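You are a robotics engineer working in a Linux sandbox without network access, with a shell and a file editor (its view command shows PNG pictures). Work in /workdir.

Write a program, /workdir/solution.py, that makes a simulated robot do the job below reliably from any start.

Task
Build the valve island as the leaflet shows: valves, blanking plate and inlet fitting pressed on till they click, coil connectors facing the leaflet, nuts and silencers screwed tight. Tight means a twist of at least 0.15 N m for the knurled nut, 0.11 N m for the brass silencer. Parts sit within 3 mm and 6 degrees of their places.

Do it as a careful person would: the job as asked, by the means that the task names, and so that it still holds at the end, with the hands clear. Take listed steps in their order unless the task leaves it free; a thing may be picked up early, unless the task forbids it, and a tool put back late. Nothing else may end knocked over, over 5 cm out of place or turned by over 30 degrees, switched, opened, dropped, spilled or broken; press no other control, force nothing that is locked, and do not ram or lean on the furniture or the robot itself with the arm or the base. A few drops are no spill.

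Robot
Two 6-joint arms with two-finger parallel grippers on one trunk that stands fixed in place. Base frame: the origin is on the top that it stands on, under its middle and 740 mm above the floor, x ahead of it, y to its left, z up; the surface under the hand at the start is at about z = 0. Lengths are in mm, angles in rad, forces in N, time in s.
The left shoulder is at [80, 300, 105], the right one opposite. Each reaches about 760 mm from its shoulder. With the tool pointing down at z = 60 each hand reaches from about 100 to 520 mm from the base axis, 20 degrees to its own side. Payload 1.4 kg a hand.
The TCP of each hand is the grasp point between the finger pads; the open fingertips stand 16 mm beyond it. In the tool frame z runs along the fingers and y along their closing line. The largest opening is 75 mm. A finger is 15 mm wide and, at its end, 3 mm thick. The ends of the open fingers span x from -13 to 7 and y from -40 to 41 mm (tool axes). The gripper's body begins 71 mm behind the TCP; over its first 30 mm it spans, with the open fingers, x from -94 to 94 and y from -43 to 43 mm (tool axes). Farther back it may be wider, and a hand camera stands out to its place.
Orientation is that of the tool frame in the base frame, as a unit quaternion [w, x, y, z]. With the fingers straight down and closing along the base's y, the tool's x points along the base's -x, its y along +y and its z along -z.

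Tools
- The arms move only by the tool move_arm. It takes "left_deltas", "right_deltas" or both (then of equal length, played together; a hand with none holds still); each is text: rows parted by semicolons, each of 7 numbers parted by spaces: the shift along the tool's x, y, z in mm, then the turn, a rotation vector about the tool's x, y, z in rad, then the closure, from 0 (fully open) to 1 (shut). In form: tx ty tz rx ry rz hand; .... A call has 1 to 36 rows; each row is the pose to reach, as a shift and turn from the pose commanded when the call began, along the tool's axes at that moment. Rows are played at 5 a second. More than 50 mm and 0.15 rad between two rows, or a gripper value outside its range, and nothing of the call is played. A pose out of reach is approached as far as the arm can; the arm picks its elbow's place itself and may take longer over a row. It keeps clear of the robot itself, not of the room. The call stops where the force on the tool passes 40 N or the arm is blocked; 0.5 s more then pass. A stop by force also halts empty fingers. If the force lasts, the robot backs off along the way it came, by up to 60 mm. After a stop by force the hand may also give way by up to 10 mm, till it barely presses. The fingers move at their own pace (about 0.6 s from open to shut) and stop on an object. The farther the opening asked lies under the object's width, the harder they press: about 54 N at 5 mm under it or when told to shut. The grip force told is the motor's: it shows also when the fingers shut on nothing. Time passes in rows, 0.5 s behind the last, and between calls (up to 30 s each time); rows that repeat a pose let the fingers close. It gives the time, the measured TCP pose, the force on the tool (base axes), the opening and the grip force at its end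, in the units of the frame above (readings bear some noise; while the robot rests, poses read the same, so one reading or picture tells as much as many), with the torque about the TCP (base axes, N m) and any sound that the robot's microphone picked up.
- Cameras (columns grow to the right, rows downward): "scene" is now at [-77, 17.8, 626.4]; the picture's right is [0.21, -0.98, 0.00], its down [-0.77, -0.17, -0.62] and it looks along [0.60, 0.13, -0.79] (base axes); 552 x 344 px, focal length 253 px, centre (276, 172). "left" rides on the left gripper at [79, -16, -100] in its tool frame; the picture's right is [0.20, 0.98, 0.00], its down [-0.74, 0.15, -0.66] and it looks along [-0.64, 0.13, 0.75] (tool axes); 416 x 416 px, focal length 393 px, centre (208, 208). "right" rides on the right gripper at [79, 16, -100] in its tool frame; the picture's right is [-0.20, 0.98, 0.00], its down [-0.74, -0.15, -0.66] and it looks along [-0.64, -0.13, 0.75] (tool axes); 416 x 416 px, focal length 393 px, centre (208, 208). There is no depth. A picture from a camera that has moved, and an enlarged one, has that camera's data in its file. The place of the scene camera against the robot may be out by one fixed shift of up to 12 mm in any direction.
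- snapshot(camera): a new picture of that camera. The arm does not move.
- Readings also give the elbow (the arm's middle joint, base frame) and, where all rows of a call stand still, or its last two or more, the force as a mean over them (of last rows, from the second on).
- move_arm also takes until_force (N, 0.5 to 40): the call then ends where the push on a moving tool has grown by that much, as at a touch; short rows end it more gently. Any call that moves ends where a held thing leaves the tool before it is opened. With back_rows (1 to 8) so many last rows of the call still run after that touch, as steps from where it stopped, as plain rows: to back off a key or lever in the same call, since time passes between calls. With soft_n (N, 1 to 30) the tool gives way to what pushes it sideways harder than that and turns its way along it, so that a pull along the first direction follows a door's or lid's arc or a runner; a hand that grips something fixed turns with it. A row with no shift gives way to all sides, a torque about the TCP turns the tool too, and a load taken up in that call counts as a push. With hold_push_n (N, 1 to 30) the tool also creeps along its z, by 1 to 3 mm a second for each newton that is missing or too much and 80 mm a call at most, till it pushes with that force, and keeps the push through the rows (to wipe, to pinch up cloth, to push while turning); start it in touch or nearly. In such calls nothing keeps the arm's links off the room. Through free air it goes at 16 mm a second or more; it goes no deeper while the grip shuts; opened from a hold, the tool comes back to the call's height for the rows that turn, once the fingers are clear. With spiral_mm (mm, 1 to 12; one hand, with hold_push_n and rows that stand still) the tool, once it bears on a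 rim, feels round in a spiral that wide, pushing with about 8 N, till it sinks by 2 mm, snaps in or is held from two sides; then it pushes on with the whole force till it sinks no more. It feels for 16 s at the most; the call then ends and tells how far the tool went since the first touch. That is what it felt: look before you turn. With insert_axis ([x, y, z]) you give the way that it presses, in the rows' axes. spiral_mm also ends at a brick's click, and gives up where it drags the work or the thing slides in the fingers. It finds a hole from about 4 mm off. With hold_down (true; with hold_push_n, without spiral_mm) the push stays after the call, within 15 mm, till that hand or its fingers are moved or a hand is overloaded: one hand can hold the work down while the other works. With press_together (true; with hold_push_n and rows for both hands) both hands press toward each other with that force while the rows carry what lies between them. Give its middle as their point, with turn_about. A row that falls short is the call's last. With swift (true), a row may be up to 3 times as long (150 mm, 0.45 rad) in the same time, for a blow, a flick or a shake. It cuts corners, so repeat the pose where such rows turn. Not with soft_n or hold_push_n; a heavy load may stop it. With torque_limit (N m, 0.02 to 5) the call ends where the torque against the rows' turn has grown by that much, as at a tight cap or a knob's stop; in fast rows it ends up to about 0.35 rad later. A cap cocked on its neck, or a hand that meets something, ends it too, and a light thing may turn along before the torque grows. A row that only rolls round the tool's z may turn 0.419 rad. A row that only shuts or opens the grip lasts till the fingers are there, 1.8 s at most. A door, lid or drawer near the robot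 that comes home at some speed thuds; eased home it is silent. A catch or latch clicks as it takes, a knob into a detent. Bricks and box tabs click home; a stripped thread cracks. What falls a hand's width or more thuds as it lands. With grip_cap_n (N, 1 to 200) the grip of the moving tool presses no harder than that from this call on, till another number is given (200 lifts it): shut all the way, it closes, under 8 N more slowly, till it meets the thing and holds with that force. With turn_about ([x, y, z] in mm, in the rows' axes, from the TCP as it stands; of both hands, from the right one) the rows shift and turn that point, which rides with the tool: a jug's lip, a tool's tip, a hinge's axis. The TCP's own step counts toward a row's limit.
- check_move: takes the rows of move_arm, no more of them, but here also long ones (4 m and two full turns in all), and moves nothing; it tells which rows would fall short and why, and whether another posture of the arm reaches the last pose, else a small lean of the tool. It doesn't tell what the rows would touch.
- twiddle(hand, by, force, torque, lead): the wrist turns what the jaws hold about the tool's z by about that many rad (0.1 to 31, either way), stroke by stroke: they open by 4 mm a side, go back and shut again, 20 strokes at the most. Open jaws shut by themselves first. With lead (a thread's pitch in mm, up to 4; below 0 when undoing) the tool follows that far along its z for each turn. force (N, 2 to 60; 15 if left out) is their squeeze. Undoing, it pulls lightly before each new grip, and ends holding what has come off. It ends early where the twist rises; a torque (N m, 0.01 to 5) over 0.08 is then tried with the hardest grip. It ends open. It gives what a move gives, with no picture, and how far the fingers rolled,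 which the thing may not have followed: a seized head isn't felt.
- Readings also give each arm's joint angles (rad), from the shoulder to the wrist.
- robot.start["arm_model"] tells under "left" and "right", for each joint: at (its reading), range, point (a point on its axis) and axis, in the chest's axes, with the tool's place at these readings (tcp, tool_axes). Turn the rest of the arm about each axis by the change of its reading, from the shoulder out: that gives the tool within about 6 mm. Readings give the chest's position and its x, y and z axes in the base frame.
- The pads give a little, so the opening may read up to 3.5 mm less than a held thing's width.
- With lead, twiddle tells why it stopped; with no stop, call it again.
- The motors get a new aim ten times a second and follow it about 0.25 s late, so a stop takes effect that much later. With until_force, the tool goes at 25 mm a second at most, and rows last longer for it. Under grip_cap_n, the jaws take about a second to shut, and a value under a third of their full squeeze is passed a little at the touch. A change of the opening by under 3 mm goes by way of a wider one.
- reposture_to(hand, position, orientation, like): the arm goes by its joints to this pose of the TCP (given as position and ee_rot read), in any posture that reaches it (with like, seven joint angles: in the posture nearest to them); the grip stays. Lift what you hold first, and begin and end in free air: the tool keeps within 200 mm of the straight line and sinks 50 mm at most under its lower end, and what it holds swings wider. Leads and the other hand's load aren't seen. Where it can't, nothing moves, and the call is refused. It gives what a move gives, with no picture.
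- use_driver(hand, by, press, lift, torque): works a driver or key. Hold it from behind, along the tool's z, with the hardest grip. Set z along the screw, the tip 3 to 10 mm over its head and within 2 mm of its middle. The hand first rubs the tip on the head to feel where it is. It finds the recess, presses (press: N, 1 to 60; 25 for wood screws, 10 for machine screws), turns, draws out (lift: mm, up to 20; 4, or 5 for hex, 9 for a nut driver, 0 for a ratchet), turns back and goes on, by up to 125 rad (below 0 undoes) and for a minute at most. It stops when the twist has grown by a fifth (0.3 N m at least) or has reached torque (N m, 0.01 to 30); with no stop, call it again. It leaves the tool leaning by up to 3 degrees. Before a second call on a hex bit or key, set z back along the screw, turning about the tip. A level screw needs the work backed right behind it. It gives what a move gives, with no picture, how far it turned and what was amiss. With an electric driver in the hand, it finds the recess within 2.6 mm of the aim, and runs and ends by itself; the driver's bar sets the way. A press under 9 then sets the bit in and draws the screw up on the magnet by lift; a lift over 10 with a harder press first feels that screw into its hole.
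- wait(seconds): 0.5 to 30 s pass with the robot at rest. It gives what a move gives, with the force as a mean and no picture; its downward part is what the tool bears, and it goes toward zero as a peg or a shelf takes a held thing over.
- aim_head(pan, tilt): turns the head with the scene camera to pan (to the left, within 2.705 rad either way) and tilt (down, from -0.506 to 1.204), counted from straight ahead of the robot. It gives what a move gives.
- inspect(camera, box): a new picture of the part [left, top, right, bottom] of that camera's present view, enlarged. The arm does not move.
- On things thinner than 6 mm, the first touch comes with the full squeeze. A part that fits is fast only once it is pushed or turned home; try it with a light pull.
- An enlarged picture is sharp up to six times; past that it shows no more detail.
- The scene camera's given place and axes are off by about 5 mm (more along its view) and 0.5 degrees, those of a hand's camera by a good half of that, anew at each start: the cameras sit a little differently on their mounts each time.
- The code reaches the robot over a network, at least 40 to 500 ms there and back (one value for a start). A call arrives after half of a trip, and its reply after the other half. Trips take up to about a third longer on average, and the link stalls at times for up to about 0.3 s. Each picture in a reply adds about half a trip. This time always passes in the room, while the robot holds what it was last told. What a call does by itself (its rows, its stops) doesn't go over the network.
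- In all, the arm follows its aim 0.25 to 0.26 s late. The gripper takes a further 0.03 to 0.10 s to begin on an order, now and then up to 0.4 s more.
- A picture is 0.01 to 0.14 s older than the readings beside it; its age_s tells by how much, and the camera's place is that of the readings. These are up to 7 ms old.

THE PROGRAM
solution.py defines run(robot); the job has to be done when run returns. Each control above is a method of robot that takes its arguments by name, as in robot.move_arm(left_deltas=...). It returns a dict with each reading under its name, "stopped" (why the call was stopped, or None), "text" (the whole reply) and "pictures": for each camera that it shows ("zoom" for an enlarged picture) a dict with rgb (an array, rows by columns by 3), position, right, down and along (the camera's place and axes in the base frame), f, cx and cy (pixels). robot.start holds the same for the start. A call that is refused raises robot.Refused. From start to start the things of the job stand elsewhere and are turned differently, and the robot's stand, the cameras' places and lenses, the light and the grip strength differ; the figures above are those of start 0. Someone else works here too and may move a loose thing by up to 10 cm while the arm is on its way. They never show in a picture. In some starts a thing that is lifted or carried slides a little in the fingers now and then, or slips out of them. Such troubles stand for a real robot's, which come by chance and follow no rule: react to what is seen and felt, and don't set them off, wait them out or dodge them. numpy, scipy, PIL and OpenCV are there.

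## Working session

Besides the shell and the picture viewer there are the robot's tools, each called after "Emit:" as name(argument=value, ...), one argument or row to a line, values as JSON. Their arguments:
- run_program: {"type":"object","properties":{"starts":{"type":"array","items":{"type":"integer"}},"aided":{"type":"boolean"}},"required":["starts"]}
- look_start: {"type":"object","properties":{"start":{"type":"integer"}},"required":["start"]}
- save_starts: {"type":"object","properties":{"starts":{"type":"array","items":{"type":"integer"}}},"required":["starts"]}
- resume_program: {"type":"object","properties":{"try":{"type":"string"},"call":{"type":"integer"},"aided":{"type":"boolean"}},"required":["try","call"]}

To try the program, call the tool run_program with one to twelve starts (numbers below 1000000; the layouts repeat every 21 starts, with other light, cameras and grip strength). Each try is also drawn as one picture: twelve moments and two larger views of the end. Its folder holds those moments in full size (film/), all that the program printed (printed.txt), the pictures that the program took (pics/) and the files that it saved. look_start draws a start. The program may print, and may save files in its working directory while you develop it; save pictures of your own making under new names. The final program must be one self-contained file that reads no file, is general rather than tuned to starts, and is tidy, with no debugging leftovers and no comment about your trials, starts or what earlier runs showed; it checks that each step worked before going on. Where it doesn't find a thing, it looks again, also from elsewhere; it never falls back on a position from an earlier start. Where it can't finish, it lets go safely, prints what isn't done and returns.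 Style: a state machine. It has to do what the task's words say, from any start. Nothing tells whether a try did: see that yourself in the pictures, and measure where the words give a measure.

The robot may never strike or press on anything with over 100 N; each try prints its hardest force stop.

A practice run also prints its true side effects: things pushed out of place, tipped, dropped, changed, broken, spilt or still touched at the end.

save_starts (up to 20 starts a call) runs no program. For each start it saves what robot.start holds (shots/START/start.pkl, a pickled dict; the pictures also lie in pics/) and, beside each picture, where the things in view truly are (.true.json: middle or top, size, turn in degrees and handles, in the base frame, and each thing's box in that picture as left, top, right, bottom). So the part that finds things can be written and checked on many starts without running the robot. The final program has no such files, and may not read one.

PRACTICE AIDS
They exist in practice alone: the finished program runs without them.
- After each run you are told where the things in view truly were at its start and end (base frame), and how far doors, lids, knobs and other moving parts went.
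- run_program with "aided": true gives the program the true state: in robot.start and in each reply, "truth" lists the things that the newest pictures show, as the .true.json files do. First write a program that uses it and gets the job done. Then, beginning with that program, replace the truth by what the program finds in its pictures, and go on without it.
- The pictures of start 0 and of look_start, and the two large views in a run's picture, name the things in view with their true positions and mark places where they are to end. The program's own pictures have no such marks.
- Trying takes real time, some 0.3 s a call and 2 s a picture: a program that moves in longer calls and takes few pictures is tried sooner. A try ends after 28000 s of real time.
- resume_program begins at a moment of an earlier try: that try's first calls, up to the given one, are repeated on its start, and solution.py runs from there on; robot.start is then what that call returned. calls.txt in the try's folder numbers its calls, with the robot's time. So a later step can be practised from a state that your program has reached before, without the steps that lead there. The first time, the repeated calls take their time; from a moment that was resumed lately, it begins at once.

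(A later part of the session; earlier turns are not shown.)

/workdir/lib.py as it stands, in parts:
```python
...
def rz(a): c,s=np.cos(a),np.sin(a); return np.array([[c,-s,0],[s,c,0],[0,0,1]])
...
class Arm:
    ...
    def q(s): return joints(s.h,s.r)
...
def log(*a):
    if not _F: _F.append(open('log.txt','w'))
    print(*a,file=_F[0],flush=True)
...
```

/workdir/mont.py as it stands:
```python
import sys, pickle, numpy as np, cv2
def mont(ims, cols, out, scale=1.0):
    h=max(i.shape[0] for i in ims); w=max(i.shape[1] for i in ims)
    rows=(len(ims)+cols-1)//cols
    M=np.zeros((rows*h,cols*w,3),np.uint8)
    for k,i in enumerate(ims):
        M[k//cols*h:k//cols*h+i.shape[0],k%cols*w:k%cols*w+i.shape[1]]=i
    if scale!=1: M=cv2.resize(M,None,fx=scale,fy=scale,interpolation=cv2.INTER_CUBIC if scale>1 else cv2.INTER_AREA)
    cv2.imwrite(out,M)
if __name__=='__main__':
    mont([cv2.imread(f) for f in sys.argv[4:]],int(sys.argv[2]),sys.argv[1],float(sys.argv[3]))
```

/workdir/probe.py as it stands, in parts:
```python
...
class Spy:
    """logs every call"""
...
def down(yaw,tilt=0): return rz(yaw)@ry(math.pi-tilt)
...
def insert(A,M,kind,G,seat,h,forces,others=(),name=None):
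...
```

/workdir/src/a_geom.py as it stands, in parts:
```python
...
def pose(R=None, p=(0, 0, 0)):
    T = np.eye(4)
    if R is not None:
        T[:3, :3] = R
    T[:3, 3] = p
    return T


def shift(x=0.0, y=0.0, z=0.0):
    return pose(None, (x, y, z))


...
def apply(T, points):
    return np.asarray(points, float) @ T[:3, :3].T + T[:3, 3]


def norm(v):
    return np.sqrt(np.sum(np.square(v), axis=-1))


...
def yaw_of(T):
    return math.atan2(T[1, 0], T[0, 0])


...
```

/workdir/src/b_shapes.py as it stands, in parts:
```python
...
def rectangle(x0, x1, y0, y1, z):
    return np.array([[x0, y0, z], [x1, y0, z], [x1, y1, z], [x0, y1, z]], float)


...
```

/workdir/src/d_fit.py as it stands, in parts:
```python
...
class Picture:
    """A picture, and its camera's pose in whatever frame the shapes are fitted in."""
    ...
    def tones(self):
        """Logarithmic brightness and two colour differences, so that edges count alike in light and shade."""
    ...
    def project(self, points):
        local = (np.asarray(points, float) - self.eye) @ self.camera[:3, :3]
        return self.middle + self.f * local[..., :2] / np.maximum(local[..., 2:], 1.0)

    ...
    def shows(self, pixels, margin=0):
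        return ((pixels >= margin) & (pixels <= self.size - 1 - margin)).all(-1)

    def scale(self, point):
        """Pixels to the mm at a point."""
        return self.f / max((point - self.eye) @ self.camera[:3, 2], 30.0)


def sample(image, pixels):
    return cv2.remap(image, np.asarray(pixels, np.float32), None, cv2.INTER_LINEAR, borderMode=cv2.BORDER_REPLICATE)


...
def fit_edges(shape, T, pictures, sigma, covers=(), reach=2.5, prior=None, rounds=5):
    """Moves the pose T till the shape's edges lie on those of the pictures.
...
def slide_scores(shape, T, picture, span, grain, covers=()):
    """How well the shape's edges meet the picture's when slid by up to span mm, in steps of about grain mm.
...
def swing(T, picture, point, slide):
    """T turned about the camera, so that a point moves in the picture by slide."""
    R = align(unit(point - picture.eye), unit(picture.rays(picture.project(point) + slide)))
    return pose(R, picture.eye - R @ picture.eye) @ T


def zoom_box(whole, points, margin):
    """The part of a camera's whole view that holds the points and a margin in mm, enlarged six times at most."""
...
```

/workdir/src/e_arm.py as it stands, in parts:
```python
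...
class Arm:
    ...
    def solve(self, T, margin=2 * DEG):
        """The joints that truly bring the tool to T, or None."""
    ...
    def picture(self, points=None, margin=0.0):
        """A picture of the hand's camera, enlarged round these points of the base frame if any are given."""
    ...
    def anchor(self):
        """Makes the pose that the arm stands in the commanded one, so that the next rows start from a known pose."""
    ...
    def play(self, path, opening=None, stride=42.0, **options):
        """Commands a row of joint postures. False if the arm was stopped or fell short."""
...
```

```bash
cd /workdir; cat probe.py; cat dev.py lg; cat solution.py
```

```text
from dev import *
from lib import log, extra
class Spy:
    """logs every call"""
    def __init__(s,robot): s._r=robot; s.n=0; s.truth={}
    def __getattr__(s,k):
        f=getattr(s._r,k)
        if k in('start','Refused'): return f
        def g(**kw):
            s.n+=1
            r=f(**kw); s.last=r
            if k not in('snapshot','inspect'):
                h=kw.get('hand') or ('right' if 'right_deltas' in kw else 'left')
                log('   #%d'%s.n,k,{a:b for a,b in kw.items() if not a.endswith('deltas') and a not in('position','orientation','hand')},'t',r.get('time_s'),'F',r.get(h+'_ft_force'),'M',r.get(h+'_moment'),'w',r.get(h+'_gripper_width'),r.get(h+'_grasp_force'),extra(r)[:400])
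            return r
        return g
def down(yaw,tilt=0): return rz(yaw)@ry(math.pi-tilt)
N=[0]
def show(name,pic,items,covers=()):
    N[0]+=1; cv2.imwrite('o%03d_%s.png'%(N[0],name),label(overlay(pic,items,covers),name))
def search(shape,T,p,c,span,turns,covers=(),grain=1.5):
    best=None
    for a in turns:
        T1=pose(rz(a*DEG),c-rz(a*DEG)@c)@T
        sc,sl=slide_scores(shape,T1,p,span,grain,covers); j=np.unravel_index(sc.argmax(),sc.shape)
        if best is None or sc.max()>best[0]: best=(sc.max(),swing(T1,p,c,sl[j]))
    return best
def view_pose(A,target,dist,tilt,roll,swing_=0):
    az=math.atan2(*(target-A.foot)[1::-1])
    R=rz(az)@ry(math.pi-tilt)@rx(swing_)@rz(roll)
    spot=A.mount[:3,3]+dist*unit(A.mount[:3,2]-.2*A.mount[:3,1])
    return A.solve(pose(R,target-R@spot))
def sight(A,M,first=False):
    p=A.picture(); c=p.on_level(p.middle-[0,80],DECK); cov=A.covers(2)
    s,T=search(MANIFOLD,M,p,c,40 if first else 20,(-6,-3,0,3,6),cov)
    f=fit_edges(MANIFOLD,T,[p],[30,30,30,.1,.1,.1],cov,reach=6,rounds=7)
    tool=M@inv(f.T)@A.tool
    r=tool[:3,3]-M[:3,3]; B=np.eye(6); B[:3,3:]=-np.cross(np.eye(3),r)
    log('sight %.2f %.2f'%(s,f.support),d6(offset(tool,A.tool))); show('man',p,[(MANIFOLD,f.T)],cov)
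    if f.support>.65: A.learn(tool,B@f.spread@B.T)
    log('   err',A.errors[:6]/DEG,A.errors[6:9],A.errors[9:]/DEG)
def setup(robot,side='left'):
    robot=Spy(robot); A=Arm(robot,side); A.anchor()
    M=pose(rz(-135*DEG),(417.2,219.2,0)); first=True
    for x,dist,tilt,roll in ((120,230,5,0),(-120,220,15,0),(60,200,20,-60)):
        A.play([view_pose(A,apply(M,[x,0,DECK]),dist,tilt*DEG,roll*DEG)])
        if first: log('fingers',A.find_fingers(),A.mount[:3,3])
        sight(A,M,first); first=False
    return robot,A,M
def truth(robot,name,near,side='left'):
    r=robot.snapshot(camera=side); ts=[t for t in r['truth'] if name in t['name']]
    if ts: t=min(ts,key=lambda t:norm(np.array(t['centre'])-near)); log('TRUTH',t['centre'],t['yaw'],t['tilt'],t['foot_top_z'],'vs',near)
def keep(A,*more): pickle.dump(({k:v for k,v in A.__dict__.items() if k!='robot'},more),open('state.pkl','wb')); pickle.dump(REC,open('rec.pkl','wb')); log('KEEP at',A.robot.n)
def resume(robot,d):
    robot=Spy(robot); A=Arm.__new__(Arm); s,more=pickle.load(open('/workdir/runs/%s/state.pkl'%d,'rb')); A.__dict__.update(s); A.robot=robot
    return robot,A,*more
def goto(A,T,z=110):
    """up, over, down"""
    path=[]
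    for U in (A.tool,T):
        U=U.copy(); U[2,3]=max(U[2,3],z); az=math.atan2(*(U[:3,3]-A.foot)[1::-1])
        for t in range(0,60,3):
            q=A.solve(pose(rz(az)@ry(-t*DEG)@rz(-az)@U[:3,:3],U[:3,3]))
            if q is not None: break
        path.append(q)
    A.play(path)
def look_part(A,kind,T,span=10):
    S=SHAPES[kind]; cov=A.covers(1.5); c=apply(T,S.centre)
    p=A.picture(apply(T,S.corners),span+4)
    s,T1=search(S,T,p,c,span,(0,),cov,.8); T1=pose(T[:3,:3],T1[:3,3])
    f=fit_edges(S,T1,[p],[5,5,1,.006,.006,.1],cov,prior=T); show(kind,p,[(S,f.T)],cov)
    log('look',kind,'%.2f %.2f'%(s,f.support),d6(offset(f.T,T))); return f.T
def pick(A,kind,T,grasp,opening,force=200):
    """grasp: tool pose in the part frame"""
    pre=shift(z=30)@T@grasp; A.opening=opening; goto(A,pre)
    A.follow([A.solve_leaning(pre)]); T=look_part(A,kind,T)
    A.follow(A.line(A.tool,shift(z=1)@T@grasp,6)); settle(A,T@grasp,[0,0,10],1,1.2,1.5*DEG); log('at grasp',d6(offset(A.tool,T@grasp)))
    A.grip([0],force)
    G=inv(A.tool)@T
    A.follow([A.solve_leaning(shift(z=z)@A.tool,DEG) for z in (8,16,25)])
    return in_hand(A,kind,G)
REC=[]
def in_hand(A,kind,G,p=None):
    S=SHAPES[kind]; T=A.tool@G; cov=A.covers(1.)
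    p=p or A.picture(apply(T,S.corners),5)
    T1=pose(T[:3,:3],search(S,T,p,apply(T,S.centre),7,(0,),cov,.5)[1][:3,3])
    f=fit_edges(S,T1,[p],[1.5,1.5,1.5,.015,.015,.015],cov,reach=1.2,rounds=5,prior=T); show('held',p,[(S,f.T)],cov)
    G2=inv(A.tool)@f.T; REC.append((kind,p,f.T,A.tool,A.width)); p._tones=None
    log('in hand %.2f'%f.support,d6(offset(G2,G)),'abs',d6(offset(G2,pose(down(math.pi/2).T))),'sd',d6(np.sqrt(np.diag(f.spread))),'w',A.width); return G2
def settle(A,T,pt,*a):
    n=A.robot.n; ok=A.settle(T,pt,*a); log('settle',ok,A.robot.n-n,d6(offset(A.tool@shift(*pt),T@shift(*pt))))
def hover(A,M,kind,G,seat,h,others=()):
    S=SHAPES[kind]; goto(A,M@shift(z=h)@seat@inv(G),135); L=M
    A.follow([A.solve(L@shift(z=h+z)@seat@inv(G)) for z in (20,12,5)])
    for i in range(2):
        p=A.picture(apply(A.tool@G,S.corners),8)
        G=in_hand(A,kind,G,p); p=A.picture()
        cov=A.covers(1.5)+[(S,A.tool@G,1)]+[(s,L@t,1) for s,t in others]
        f=fit_edges(MANIFOLD,L,[p],[2,2,2,.005,.005,.005],cov,reach=5,prior=M,rounds=7); L=f.T; show('hover',p,[(MANIFOLD,L)]+[(s,L@t) for s,t in others],cov[:2])
        e=offset(inv(L)@A.tool@G,seat); log('hover %.2f'%f.support,'man',d6(offset(L,M)),'err',d6(e))
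        settle(A,L@shift(z=h-i)@seat@inv(G),G[:3,3])
    return L,G
KP=np.array([80,80,80,40,10,10])*1000.
PR=[]
def push(A,q,force,point,n=3):
    """joints q plus the spring offset for a force at a tool point"""
    d=A.jacobian(q,point)[:3].T@force/KP
    ok=A.play(list(np.linspace(A.aim,q+d,n+1)[1:])+[q+d]*2); PR.append((A.q,A.aim,A.force,A.moment)); return ok
def present(A,G):
    robot=A.robot; q0=A.solve_leaning(shift(z=70)@A.tool); A.play([q0])
    q1=np.array([q0[0]/DEG,-20,105,40,0,0])*DEG; A.play([q1])
    for sw in (0,60):
        A.play([np.array([-75,-20,105,-15,sw,0])*DEG]); c=apply(A.tool@G,[0,0,10])
        d=c-[-85,0,620]; robot.aim_head(pan=math.atan2(d[1],d[0]),tilt=math.atan2(-d[2],norm(d[:2])))
        p=Picture(robot.snapshot(camera='scene')['pictures']['scene'])
        p=Picture(robot.inspect(camera='scene',box=zoom_box(p,c,45))['pictures']['zoom']); N[0]+=1; cv2.imwrite('u%03d.png'%N[0],p.rgb[...,::-1])
    A.play([q1,q0])
def insert(A,M,kind,G,seat,h,forces,others=(),name=None):
    L,G=hover(A,M,kind,G,seat,h,others); A.heard=''
    e=np.eye(6)[1]; k=-1/A.jacobian(A.q,G[:3,3])[2,1]
    A.play([A.q+e*(DEG+k*z) for z in (2,4,6,8,10)]); log('dip',d6(offset(inv(L)@A.tool@G,seat)))
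    if h>15 and offset(inv(L)@A.tool@G,seat)[2]<35: A.follow(A.line(A.tool,L@shift(z=-1)@seat@inv(G),3)); log('down',d6(offset(inv(L)@A.tool@G,seat)))
    for F in forces:
        if 'snap' in A.heard: break
        push(A,A.q,-F*UP,G[:3,3]); log('push',F,d6(offset(inv(L)@A.tool@G,seat)))
    push(A,A.q,0*UP,G[:3,3]); truth(A.robot,name or kind,(M@seat)[:3,3]); return L,G
def release(A):
    A.grip([A.width+12]); A.follow([A.solve_leaning(shift(z=z)@A.tool,DEG) for z in (8,16,25,40)])
def screw(A,c,G,tilt,half,name,drop,caps):
    az=math.atan2(*(c-A.foot)[1::-1]); z=(A.tool@G)[2,3]+16; grip=apply(G,[0,0,16])*[1,0,1]
    def at(psi,z): return A.solve_leaning(pose(down(az+psi*DEG,tilt*DEG),(c[0],c[1],z))@shift(*-grip),0)
    psi=wrap(yaw_of(A.tool)+math.pi-az)/DEG; caps=list(caps); cap=caps.pop(0); zmin=z-drop
    for i in range(25):
        if i: A.grip([0,0],cap)
        z1=max(z-.5,zmin); n=int((psi+half)/7.5)+1
        A.follow([at(a,b) for a,b in zip(np.linspace(psi,-half,n+1)[1:],np.linspace(z,z1,n))],grip_cap_n=cap); z=z1
        log('stroke',i,cap,'Mz',A.moment[2],'F',A.force,'w',A.width,'pos',apply(A.tool,grip)-c); tight=A.moment[2]>.13; assert A.width>10
        A.grip([35]); psi=half
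        A.follow([at(a,z) for a in np.linspace(-half,psi,10)[1:]])
        truth(A.robot,name,c)
        if tight:
            if not caps: break
            cap=caps.pop(0)
def tour(A,M,targets):
    out=[]
    for name,c,r in targets:
        c=apply(M,c)
        for tilt,roll,sw in ((10,0,0),(35,0,0),(20,-70,0),(20,70,0),(25,-110,10),(25,110,-10),(30,40,-10),(-15,0,0)):
            q=view_pose(A,c,190,tilt*DEG,roll*DEG,sw*DEG)
            if q is None: continue
            T=A.true_pose(q); T[2,3]=max(T[2,3],c[2]+55); q=A.solve(T)
            if q is None: continue
            goto(A,T,150); A.play([q]); out.append((name,A.picture(),A.picture(c,r*1.7),A.picture(c,r)))
    pickle.dump(out,open('tour.pkl','wb'))

def press_top(A,L,spot,tilt,forces):
    A.opening=0; T=L@pose(down(90*DEG,tilt*DEG),spot)@shift(-1.5,0,-16)
    A.follow([A.solve_leaning(shift(z=z)@T,DEG) for z in (40,40,40,25,12,4)]); settle(A,shift(z=3)@T,[0,0,16],1,2,2*DEG)
    for F in forces:
        push(A,A.q,-F*UP,[1.5,0,16]); log('top',F,apply(inv(L)@A.tool,[1.5,0,16])-spot)
    push(A,A.q,0*UP,[0,0,16]); A.follow([A.solve_leaning(shift(z=z)@A.tool,DEG) for z in (8,16,25,45)])
import os; os.environ['OPENBLAS_NUM_THREADS']='1'
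import glob, pickle, time, sys
for _f in sorted(glob.glob('/workdir/src/*.py')): exec(compile(open(_f).read(),_f,'exec'))
np.set_printoptions(precision=2,suppress=True,linewidth=200)
from mont import mont
def overlay(pic,items,covers=(),k=1,gain=1.2):
    im=cv2.resize((pic.rgb[...,::-1]*gain).clip(0,255).astype('u1'),None,fx=k,fy=k,interpolation=cv2.INTER_CUBIC)
    for it in items:
        pts,_=edge_points(it[0],it[1],pic,covers)
        for u in pic.project(apply(it[1],pts)):
            u=(u+.5)*k-.5
            cv2.circle(im,(int(u[0]*16),int(u[1]*16)),10,it[2] if len(it)>2 else (0,255,0),-1,cv2.LINE_AA,4)
    return im
def label(im,t):
    cv2.putText(im,str(t),(3,14),0,.45,(0,0,0),3); cv2.putText(im,str(t),(3,14),0,.45,(0,255,255),1); return im
def d6(d): return np.r_[d[:3],d[3:]/DEG]
#!/bin/bash
d=$(ls -d /workdir/runs/*|tail -1); grep -v "^   #.*[0-9] $" $d/log.txt | tail -n +${1:-8} | sed 's/  */ /g; s/\(\.[0-9][0-9]\)[0-9]/\1/g; s/ vs .*//; s/ sd .*//' | cut -c1-130
import sys; sys.path.insert(0,'/workdir')
from probe import *
def run(robot):
    robot,A,M=setup(robot)
    G=pick(A,'red',pose(rz(-131*DEG),(332,321,0)),pose(down(90*DEG,12*DEG),(0,-5,23)),44)
    seat=shift(STATIONS[2],0,DECK)
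    L,G=insert(A,M,'red',G,seat,10.5,(3,),); release(A); others=[(SHAPES['red'],seat)]
    press_top(A,L,np.array([STATIONS[2],-4,74]),5,(2,4,6,8,11,14))
    G=pick(A,'coil',pose(rz(-86*DEG),(189,86,0)),pose(down(90*DEG,18*DEG),(0,-7,22)),44)
    s2=seat@shift(0,STEM_Y+6,28)
    insert(A,M,'coil',G,s2,41.5,(2,),others); release(A); others+=[(SHAPES['coil'],s2)]
    truth(robot,'coil',(M@s2)[:3,3])
    G=pick(A,'nut',pose(rz(-140*DEG),(252,28,0)),pose(down(90*DEG,15*DEG),(0,-2,19)),44)
    s3=seat@shift(0,STEM_Y,56)
    L,G=insert(A,M,'nut',G,s3,13.5,(3,),others)
    keep(A,M,L,G,s3)
    screw(A,(L@s3)[:3,3],G,15,60,'nut',4,(20,30,40,200)); release(A)
    truth(robot,'coil',(M@s2)[:3,3])
    A.opening=75
    tour(A,M,[('valve',[STATIONS[2],15,82],38)])
    pickle.dump(REC,open('rec.pkl','wb'))
```

View /workdir/start0/pics/000_scene.png

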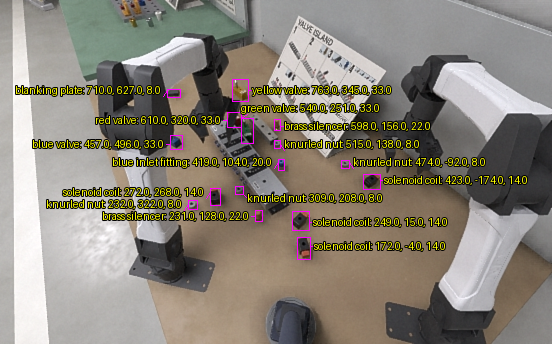

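```bash
cd /workdir; ls shots/0 shots/0/pics; python3 mont.py tmp/all.png 4 0.8 $(for i in $(seq 0 19); do ls shots/$i/pics/*scene.png; done); cat > t11.py <<'E'
from dev import *
import json
for s in range(20):
    st=pickle.load(open('shots/%d/start.pkl'%s,'rb'))
    print(s,np.array(st['left_position']),np.array(st['right_position']),np.array(st['head pan, tilt']),np.array(st['left_joint angles'])[[0,6]]/DEG,np.array(st['right_joint angles'])[[0,6]]/DEG, round(st['pictures']['scene']['f']))
E
python3 t11.py
```

```text
shots/0:
pics
start.pkl

shots/0/pics:
000_left.json
000_left.png
000_left.true.json
000_right.json
000_right.png
000_right.true.json
000_scene.json
000_scene.png
000_scene.true.json
0 [397.5 294.5 114.5] [ 388.5 -219.6  122.1] [0.21 0.91] [0.52 0.69] [11.92 11.4 ] 253
1 [398.4 294.9 116.2] [ 306.4 -294.8  124.5] [-0.03  1.09] [0.52 0.8 ] [0.57 0.92] 206
2 [305.6 294.9 134.4] [ 397.7 -295.   124.8] [0.01 1.02] [0.69 0.69] [0.52 0.8 ] 228
3 [388.5 220.3 114.8] [ 396.9 -295.2  122.4] [-0.52  1.02] [11.92 11.4 ] [0.4 0.8] 231
4 [306.  295.3 140.7] [ 397.4 -294.8  123.2] [-0.38  0.92] [0.57 0.69] [0.52 0.92] 249
5 [387.4 220.6 124.3] [ 397.8 -294.8  121.9] [-0.08  1.03] [11.92 11.4 ] [0.52 0.92] 215
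6 [395.7 294.  122.2] [ 399.1 -295.6  126.2] [0.48 0.96] [0.57 0.8 ] [ 0.52 -0.52] 209
7 [397.7 294.4 118. ] [ 298.7 -243.1  126. ] [-0.02  0.98] [0.52 0.8 ] [11.12 10.77] 228
8 [397.8 294.1 117.1] [ 387.8 -219.6  124.8] [0.17 0.97] [0.52 0.8 ] [11.97 11.52] 262
9 [306.1 294.9 126.7] [ 397.3 -295.3  122.5] [-0.25  1.16] [0.69 0.92] [0.4 0.8] 282
10 [305.4 294.5 123.8] [ 397.9 -295.1  122.3] [-0.29  0.95] [0.69 0.8 ] [0.4  0.69] 228
11 [187.7 628.5 110.1] [ 386.9 -219.4  122.2] [0.21 0.96] [-62.22 -61.19] [11.97 11.52] 222
12 [172.1 530.2 122.4] [ 387.2 -219.6  122.5] [0.48 0.99] [-55.69 -55.18] [11.97 11.52] 230
13 [305.8 294.5 134.5] [ 398.3 -294.9  121.8] [-0.28  1.1 ] [0.69 0.92] [0.52 0.8 ] 212
14 [397.7 294.3 117.4] [ 298.7 -241.4  125.5] [0.39 0.83] [0.52 0.69] [11.4  10.77] 220
15 [306.5 295.2 136.1] [ 397.9 -294.6  121.7] [-0.1   0.93] [0.52 0.92] [0.52 0.69] 212
16 [186.3 629.  108.3] [ 302.6 -243.   300.4] [0.74 1.01] [-62.51 -61.42] [ 8.19 10.2 ] 217
17 [291.7 375.  116.4] [ 398.3 -294.5  121.6] [-0.09  1.15] [-15.58 -15.81] [0.52 0.8 ] 240
18 [306.5 294.9 141.9] [ 398.2 -294.5  121.6] [-0.17  1.02] [0.57 0.8 ] [0.52 0.8 ] 220
19 [298.9 242.2 127.5] [ 397.4 -294.7  121.9] [-0.07  1.  ] [11.17 10.89] [0.4 0.8] 267
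```

View /workdir/tmp/all.png

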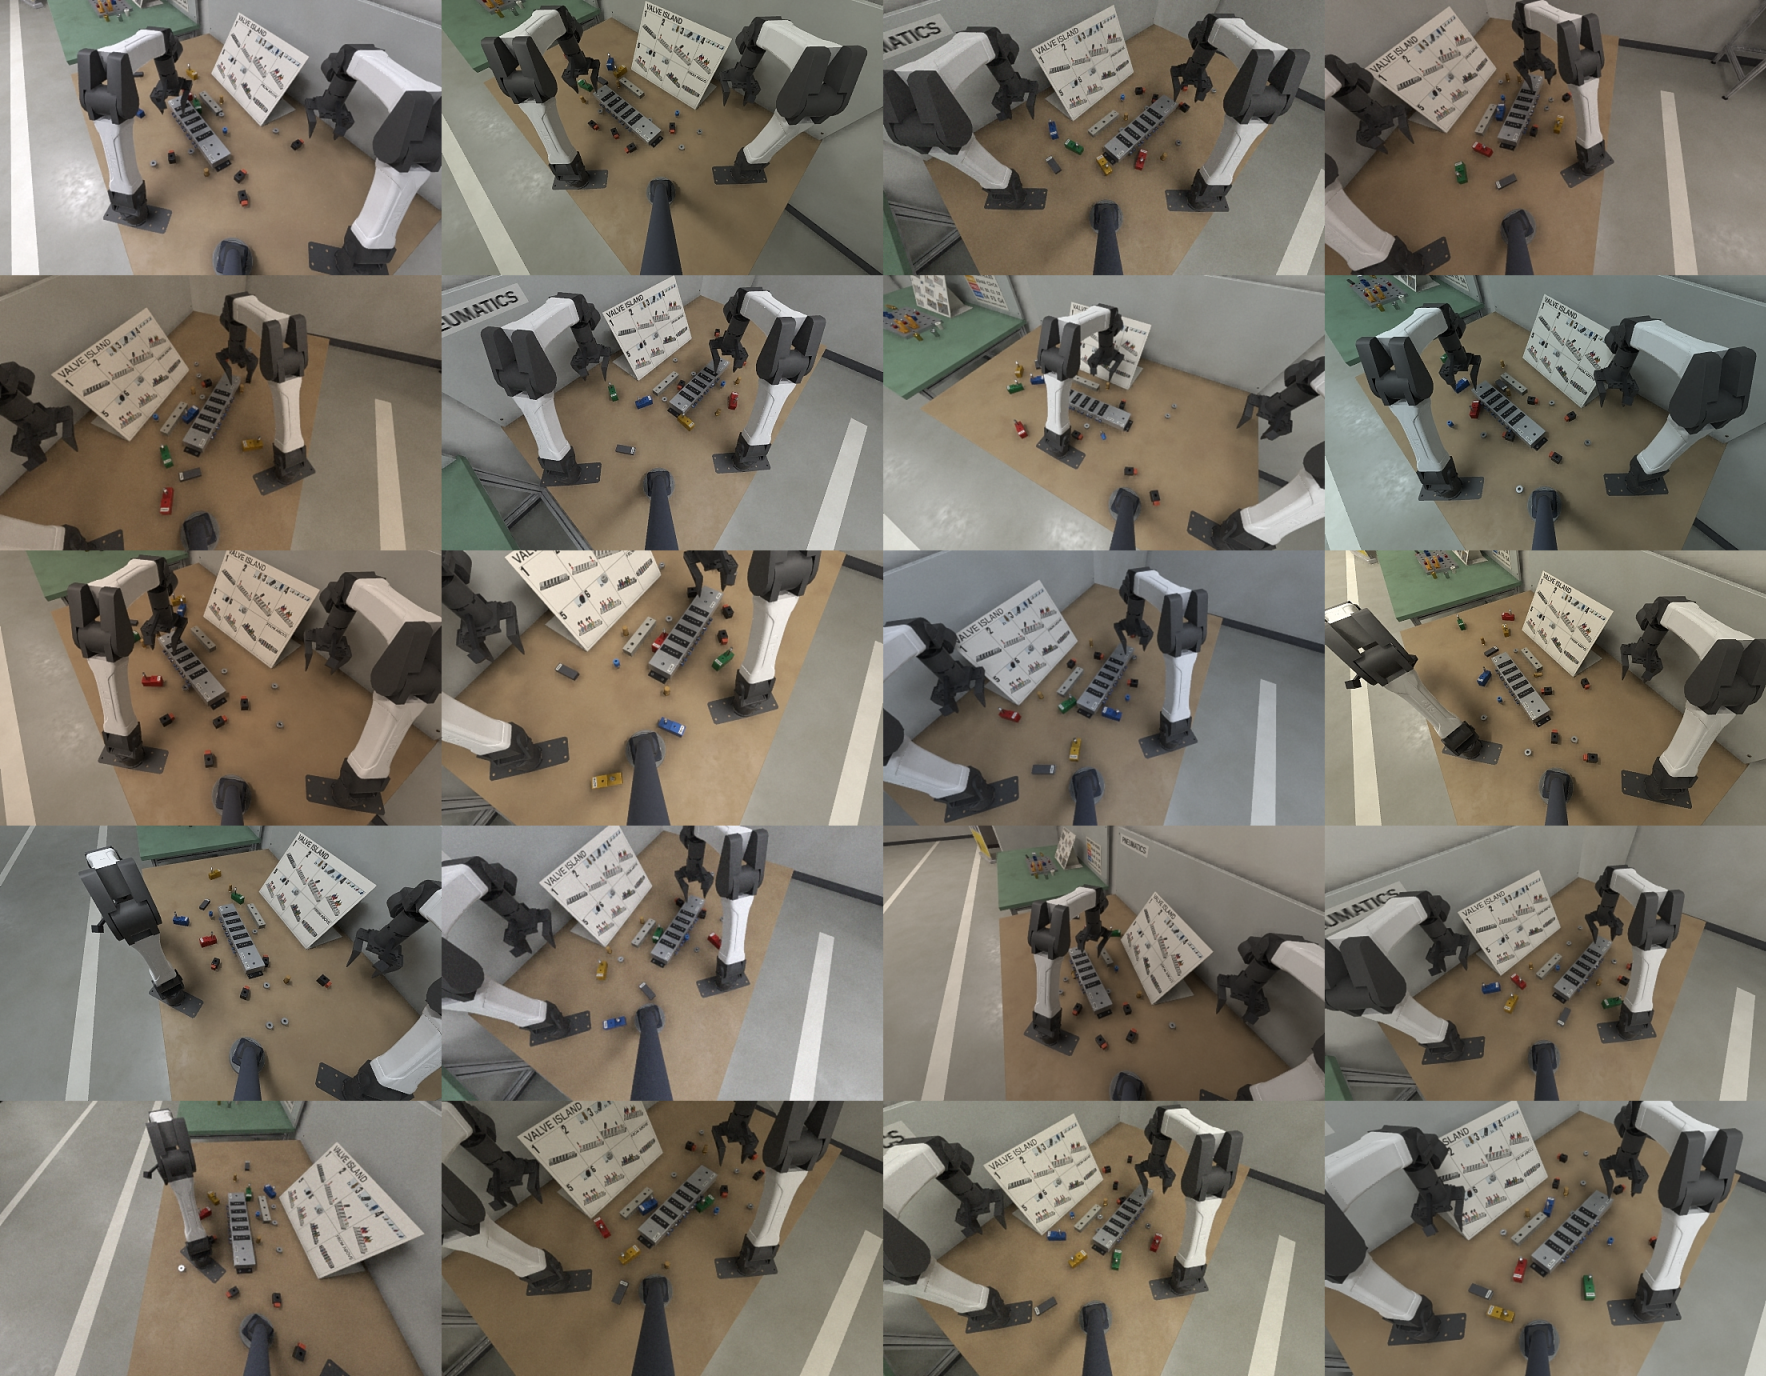

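```bash
cd /workdir; cat > src/f_see.py <<'E'
# ----------------------------------------------------------------------------------------------------------
# Finding the manifold and reading the leaflet
# ----------------------------------------------------------------------------------------------------------

def plane_pixels(picture, T, xs, ys):
    """Where a grid in the x-y plane of the pose T lies in the picture."""
    x, y = np.meshgrid(xs, ys)
    return picture.project(apply(T, np.dstack([x, y, 0 * x])))


def search(shape, T, picture, point, span, turns=(0,), covers=(), grain=1.5):
    """The pose near T, turned about the vertical through a point and slid in the picture, that fits best."""
    found = []
    for turn in turns:
        turned = pose(rz(turn), point - rz(turn) @ point) @ T
        scores, slides = slide_scores(shape, turned, picture, span, grain, covers)
        best = np.unravel_index(scores.argmax(), scores.shape)
        found.append((scores[best], swing(turned, picture, point, slides[best])))
    return max(found, key=lambda f: f[0])[1]


def spot_manifold(picture):
    """A rough pose of the manifold, up to a half turn, from its row of dark gaskets; None if there is no such row."""
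    grain = 4.0
    xs, ys = np.arange(-200, 1000, grain), np.arange(-800, 800, grain)
    plan = sample(picture.tones[..., 0], plane_pixels(picture, shift(z=DECK), xs, ys))
    grid = np.dstack(np.meshgrid(*[np.arange(-38, 39) * grain] * 2))
    found = []
    for yaw in np.arange(0, math.pi, 5 * DEG):
        along, across = np.abs(grid @ rz(yaw)[:2, :2]).transpose(2, 0, 1)
        pitch = STATIONS[1] - STATIONS[0]
        inside = ((along < 2.5 * pitch + 8) & (across < 32)).astype(np.float32)
        stripes = inside * np.clip(-3 * np.cos(2 * math.pi * along / pitch), -1, 1).astype(np.float32)
        stripes -= inside * stripes.sum() / inside.sum()
        match, mean, square = (cv2.filter2D(image, -1, kernel / inside.sum())
                               for image, kernel in ((plan, stripes), (plan, inside), (plan * plan, inside)))
        match /= np.sqrt(np.maximum(square - mean * mean, 0) + 0.02)
        row, column = np.unravel_index(match.argmax(), match.shape)
        found.append((match.max(), pose(rz(yaw), (xs[column], ys[row], 0))))
    match, T = max(found, key=lambda f: f[0])
    print(round(match,2),end=' ')
    return T if match > 0.45 else None
E
cat > t11.py <<'E'
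from dev import *
import json
ims=[]; MM={}
for s in range(20):
    st=pickle.load(open('shots/%d/start.pkl'%s,'rb'))
    p=Picture(st['pictures']['scene']); t=time.time()
    T=spot_manifold(p)
    fs=[]
    for a in (0,math.pi):
        M=T@pose(rz(a))@shift(-STATIONS[2])
        fs.append(fit_edges(MANIFOLD,M,[p],[20,20,1,.005,.005,.1],reach=12,rounds=7))
    f=max(fs,key=lambda f:f.support); MM[s]=f.T
    print(s,f.T[:3,3],round(yaw_of(f.T)/DEG),[round(f.support,2) for f in fs],round(time.time()-t,2))
pickle.dump(MM,open('tmp/MM.pkl','wb'))
P=[]
for s in range(20):
    th={}
    for c in ('scene','left','right'):
        j=json.load(open('shots/%d/pics/000_%s.true.json'%(s,c)))
        for t in (j['things'] if isinstance(j,dict) else j): th[tuple(t['centre'])]=t
    pts=np.array([apply(inv(MM[s]),k) for k,t in th.items() if 'leaf' not in t['name']]); print(s,len(pts),pts.min(0)[:2],pts.max(0)[:2])
E
python3 t11.py
```

```text
0.74 0 [418.52 221.48  -0.14] -136 [np.float64(0.68), np.float64(0.79)] 0.67
0.82 1 [348.98 146.97  -0.53] -136 [np.float64(0.69), np.float64(0.78)] 0.64
0.83 2 [ 340.52 -153.18   -0.57] -45 [np.float64(0.69), np.float64(0.74)] 0.61
0.78 3 [ 411.93 -216.27   -0.44] -45 [np.float64(0.68), np.float64(0.75)] 0.62
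0.8 4 [ 375.48 -190.92   -0.33] -45 [np.float64(0.71), np.float64(0.75)] 0.63
0.79 5 [ 414.72 -219.08   -0.48] -45 [np.float64(0.71), np.float64(0.77)] 0.64
0.7 6 [277.43 302.88  -0.23] -89 [np.float64(0.57), np.float64(0.65)] 0.67
0.8 7 [327.83 144.13  -0.56] -136 [np.float64(0.69), np.float64(0.74)] 0.65
0.7 8 [405.27 211.16  -0.52] -136 [np.float64(0.72), np.float64(0.77)] 0.64
0.78 9 [ 335.15 -212.33   -0.87] -45 [np.float64(0.68), np.float64(0.74)] 0.66
0.8 10 [ 384.84 -180.48    0.03] -45 [np.float64(0.7), np.float64(0.75)] 0.65
0.83 11 [330.34 222.36  -0.43] -135 [np.float64(0.69), np.float64(0.78)] 0.65
0.84 12 [416.8  219.32  -0.29] -135 [np.float64(0.64), np.float64(0.74)] 0.62
0.79 13 [ 345.28 -221.5    -0.36] -45 [np.float64(0.63), np.float64(0.77)] 0.61
0.76 14 [348.   289.74  -0.35] -135 [np.float64(0.7), np.float64(0.8)] 0.61
0.79 15 [ 345.14 -226.31   -0.46] -44 [np.float64(0.68), np.float64(0.75)] 0.61
0.8 16 [268.56 287.    -0.43] -135 [np.float64(0.73), np.float64(0.83)] 0.6
0.82 17 [ 305.53 -105.08   -0.51] -45 [np.float64(0.7), np.float64(0.79)] 0.63
0.81 18 [ 373.67 -182.38   -0.01] -45 [np.float64(0.67), np.float64(0.8)] 0.61
0.82 19 [ 336.89 -141.12   -0.64] -44 [np.float64(0.7), np.float64(0.83)] 0.62
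0 16 [-491.53 -201.98] [333.94 287.13]
1 14 [-312.08 -138.47] [297.39 155.63]
2 14 [-358.26 -136.95] [398.43 250.96]
3 14 [-332.67 -167.98] [242.07 159.34]
4 15 [-366.58 -174.27] [314.4  208.93]
5 16 [-435.32 -156.77] [377.56 267.35]
6 14 [-452.07 -220.2 ] [381.23 198.97]
7 16 [-496.58 -178.42] [301.98 175.47]
8 16 [-412.08 -165.89] [358.26 211.13]
9 14 [-495.84 -143.17] [345.93 249.83]
10 14 [-423.77 -122.45] [305.28 228.08]
11 16 [-556.82 -167.79] [384.77 254.68]
12 16 [-480.46 -219.27] [389.83 227.  ]
13 14 [-466.65 -162.41] [342.93 199.49]
14 14 [-498.95 -134.68] [340.28 246.36]
15 14 [-340.15 -165.53] [221.37 251.3 ]
16 16 [-437.39 -232.8 ] [448.57 176.12]
17 16 [-359.3  -208.52] [402.05 158.62]
18 14 [-455.92 -161.79] [367.24 248.27]
19 15 [-353.81 -239.04] [394.94 275.27]
```

```bash
cd /workdir; sed -i "/print(round(match,2)/d" src/f_see.py; cat >> src/f_see.py <<'E'


class Head:
    """The scene camera."""

    def __init__(self, robot):
        self.robot, self.whole = robot, Picture(robot.start["pictures"]["scene"])

    def snapshot(self):
        self.whole = Picture(self.robot.snapshot(camera="scene")["pictures"]["scene"])
        return self.whole

    def face(self, point):
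        way = point - self.whole.eye
        self.robot.aim_head(pan=float(np.clip(math.atan2(way[1], way[0]), -2.0, 2.0)),
                            tilt=min(math.atan2(-way[2], norm(way[:2])), 1.2))
        return self.snapshot()

    def picture(self, points, margin):
        """A picture enlarged round these points; the head turns if they are not all in view."""
        points = np.atleast_2d(points)
        if not self.whole.shows(self.whole.project(points), margin * self.whole.scale(points.mean(0))).all():
            self.face(points.mean(0))
        return Picture(self.robot.inspect(camera="scene", box=zoom_box(self.whole, points, margin))["pictures"]["zoom"])
E
cat > solution.py <<'E'
import sys; sys.path.insert(0,'/workdir')
from probe import *
def run(robot):
    robot=Spy(robot); H=Head(robot); arms=[Arm(robot,s) for s in('left','right')]
    T=spot_manifold(H.whole)
    main=min(arms,key=lambda a:norm(a.foot-T[:3,3]))
    for A in arms:
        A.anchor()
        at=lambda az,r,z:A.solve(pose(down(az),A.foot+rz(az)@[r,0,z]))
        if A is main: ok=A.play([at(A.q[0],280,140),at(-A.sign*70*DEG,280,140)])
        else: ok=A.play([at(A.q[0],160,140)])
        log(A.side,ok,A.q/DEG)
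    D={'T':T,'whole':H.snapshot(),'q':[a.q for a in arms]}; tr={}
    def note():
        for t in robot.last.get('truth',[]): tr[t['name'],tuple(t['centre'])]=t
    note()
    D['man']=p=H.picture(apply(T,MANIFOLD.corners),40)
    M=max((fit_edges(MANIFOLD,T@pose(rz(a))@shift(-STATIONS[2]),[p],[20,20,1,.005,.005,.1],reach=12,rounds=7) for a in(0,math.pi)),key=lambda f:f.support).T
    p._tones=None; D['M']=M
    D['leaf']=H.picture(apply(M,box(-210,210,220,400,0,265).corners[[0,1,6,7]]),50); note()
    D['panel']=H.picture(apply(M,[150,260,70]),70)
    D['tiles']=[]
    for x in range(-600,601,200):
        for y in(-200,0,200):
            D['tiles'].append(((x,y),H.picture(apply(M,rectangle(x-100,x+100,y-100,y+100,20)),45))); note()
    D['truth']=list(tr.values())
    pickle.dump(D,open('survey.pkl','wb'))
E
```

```text
(no output)
```

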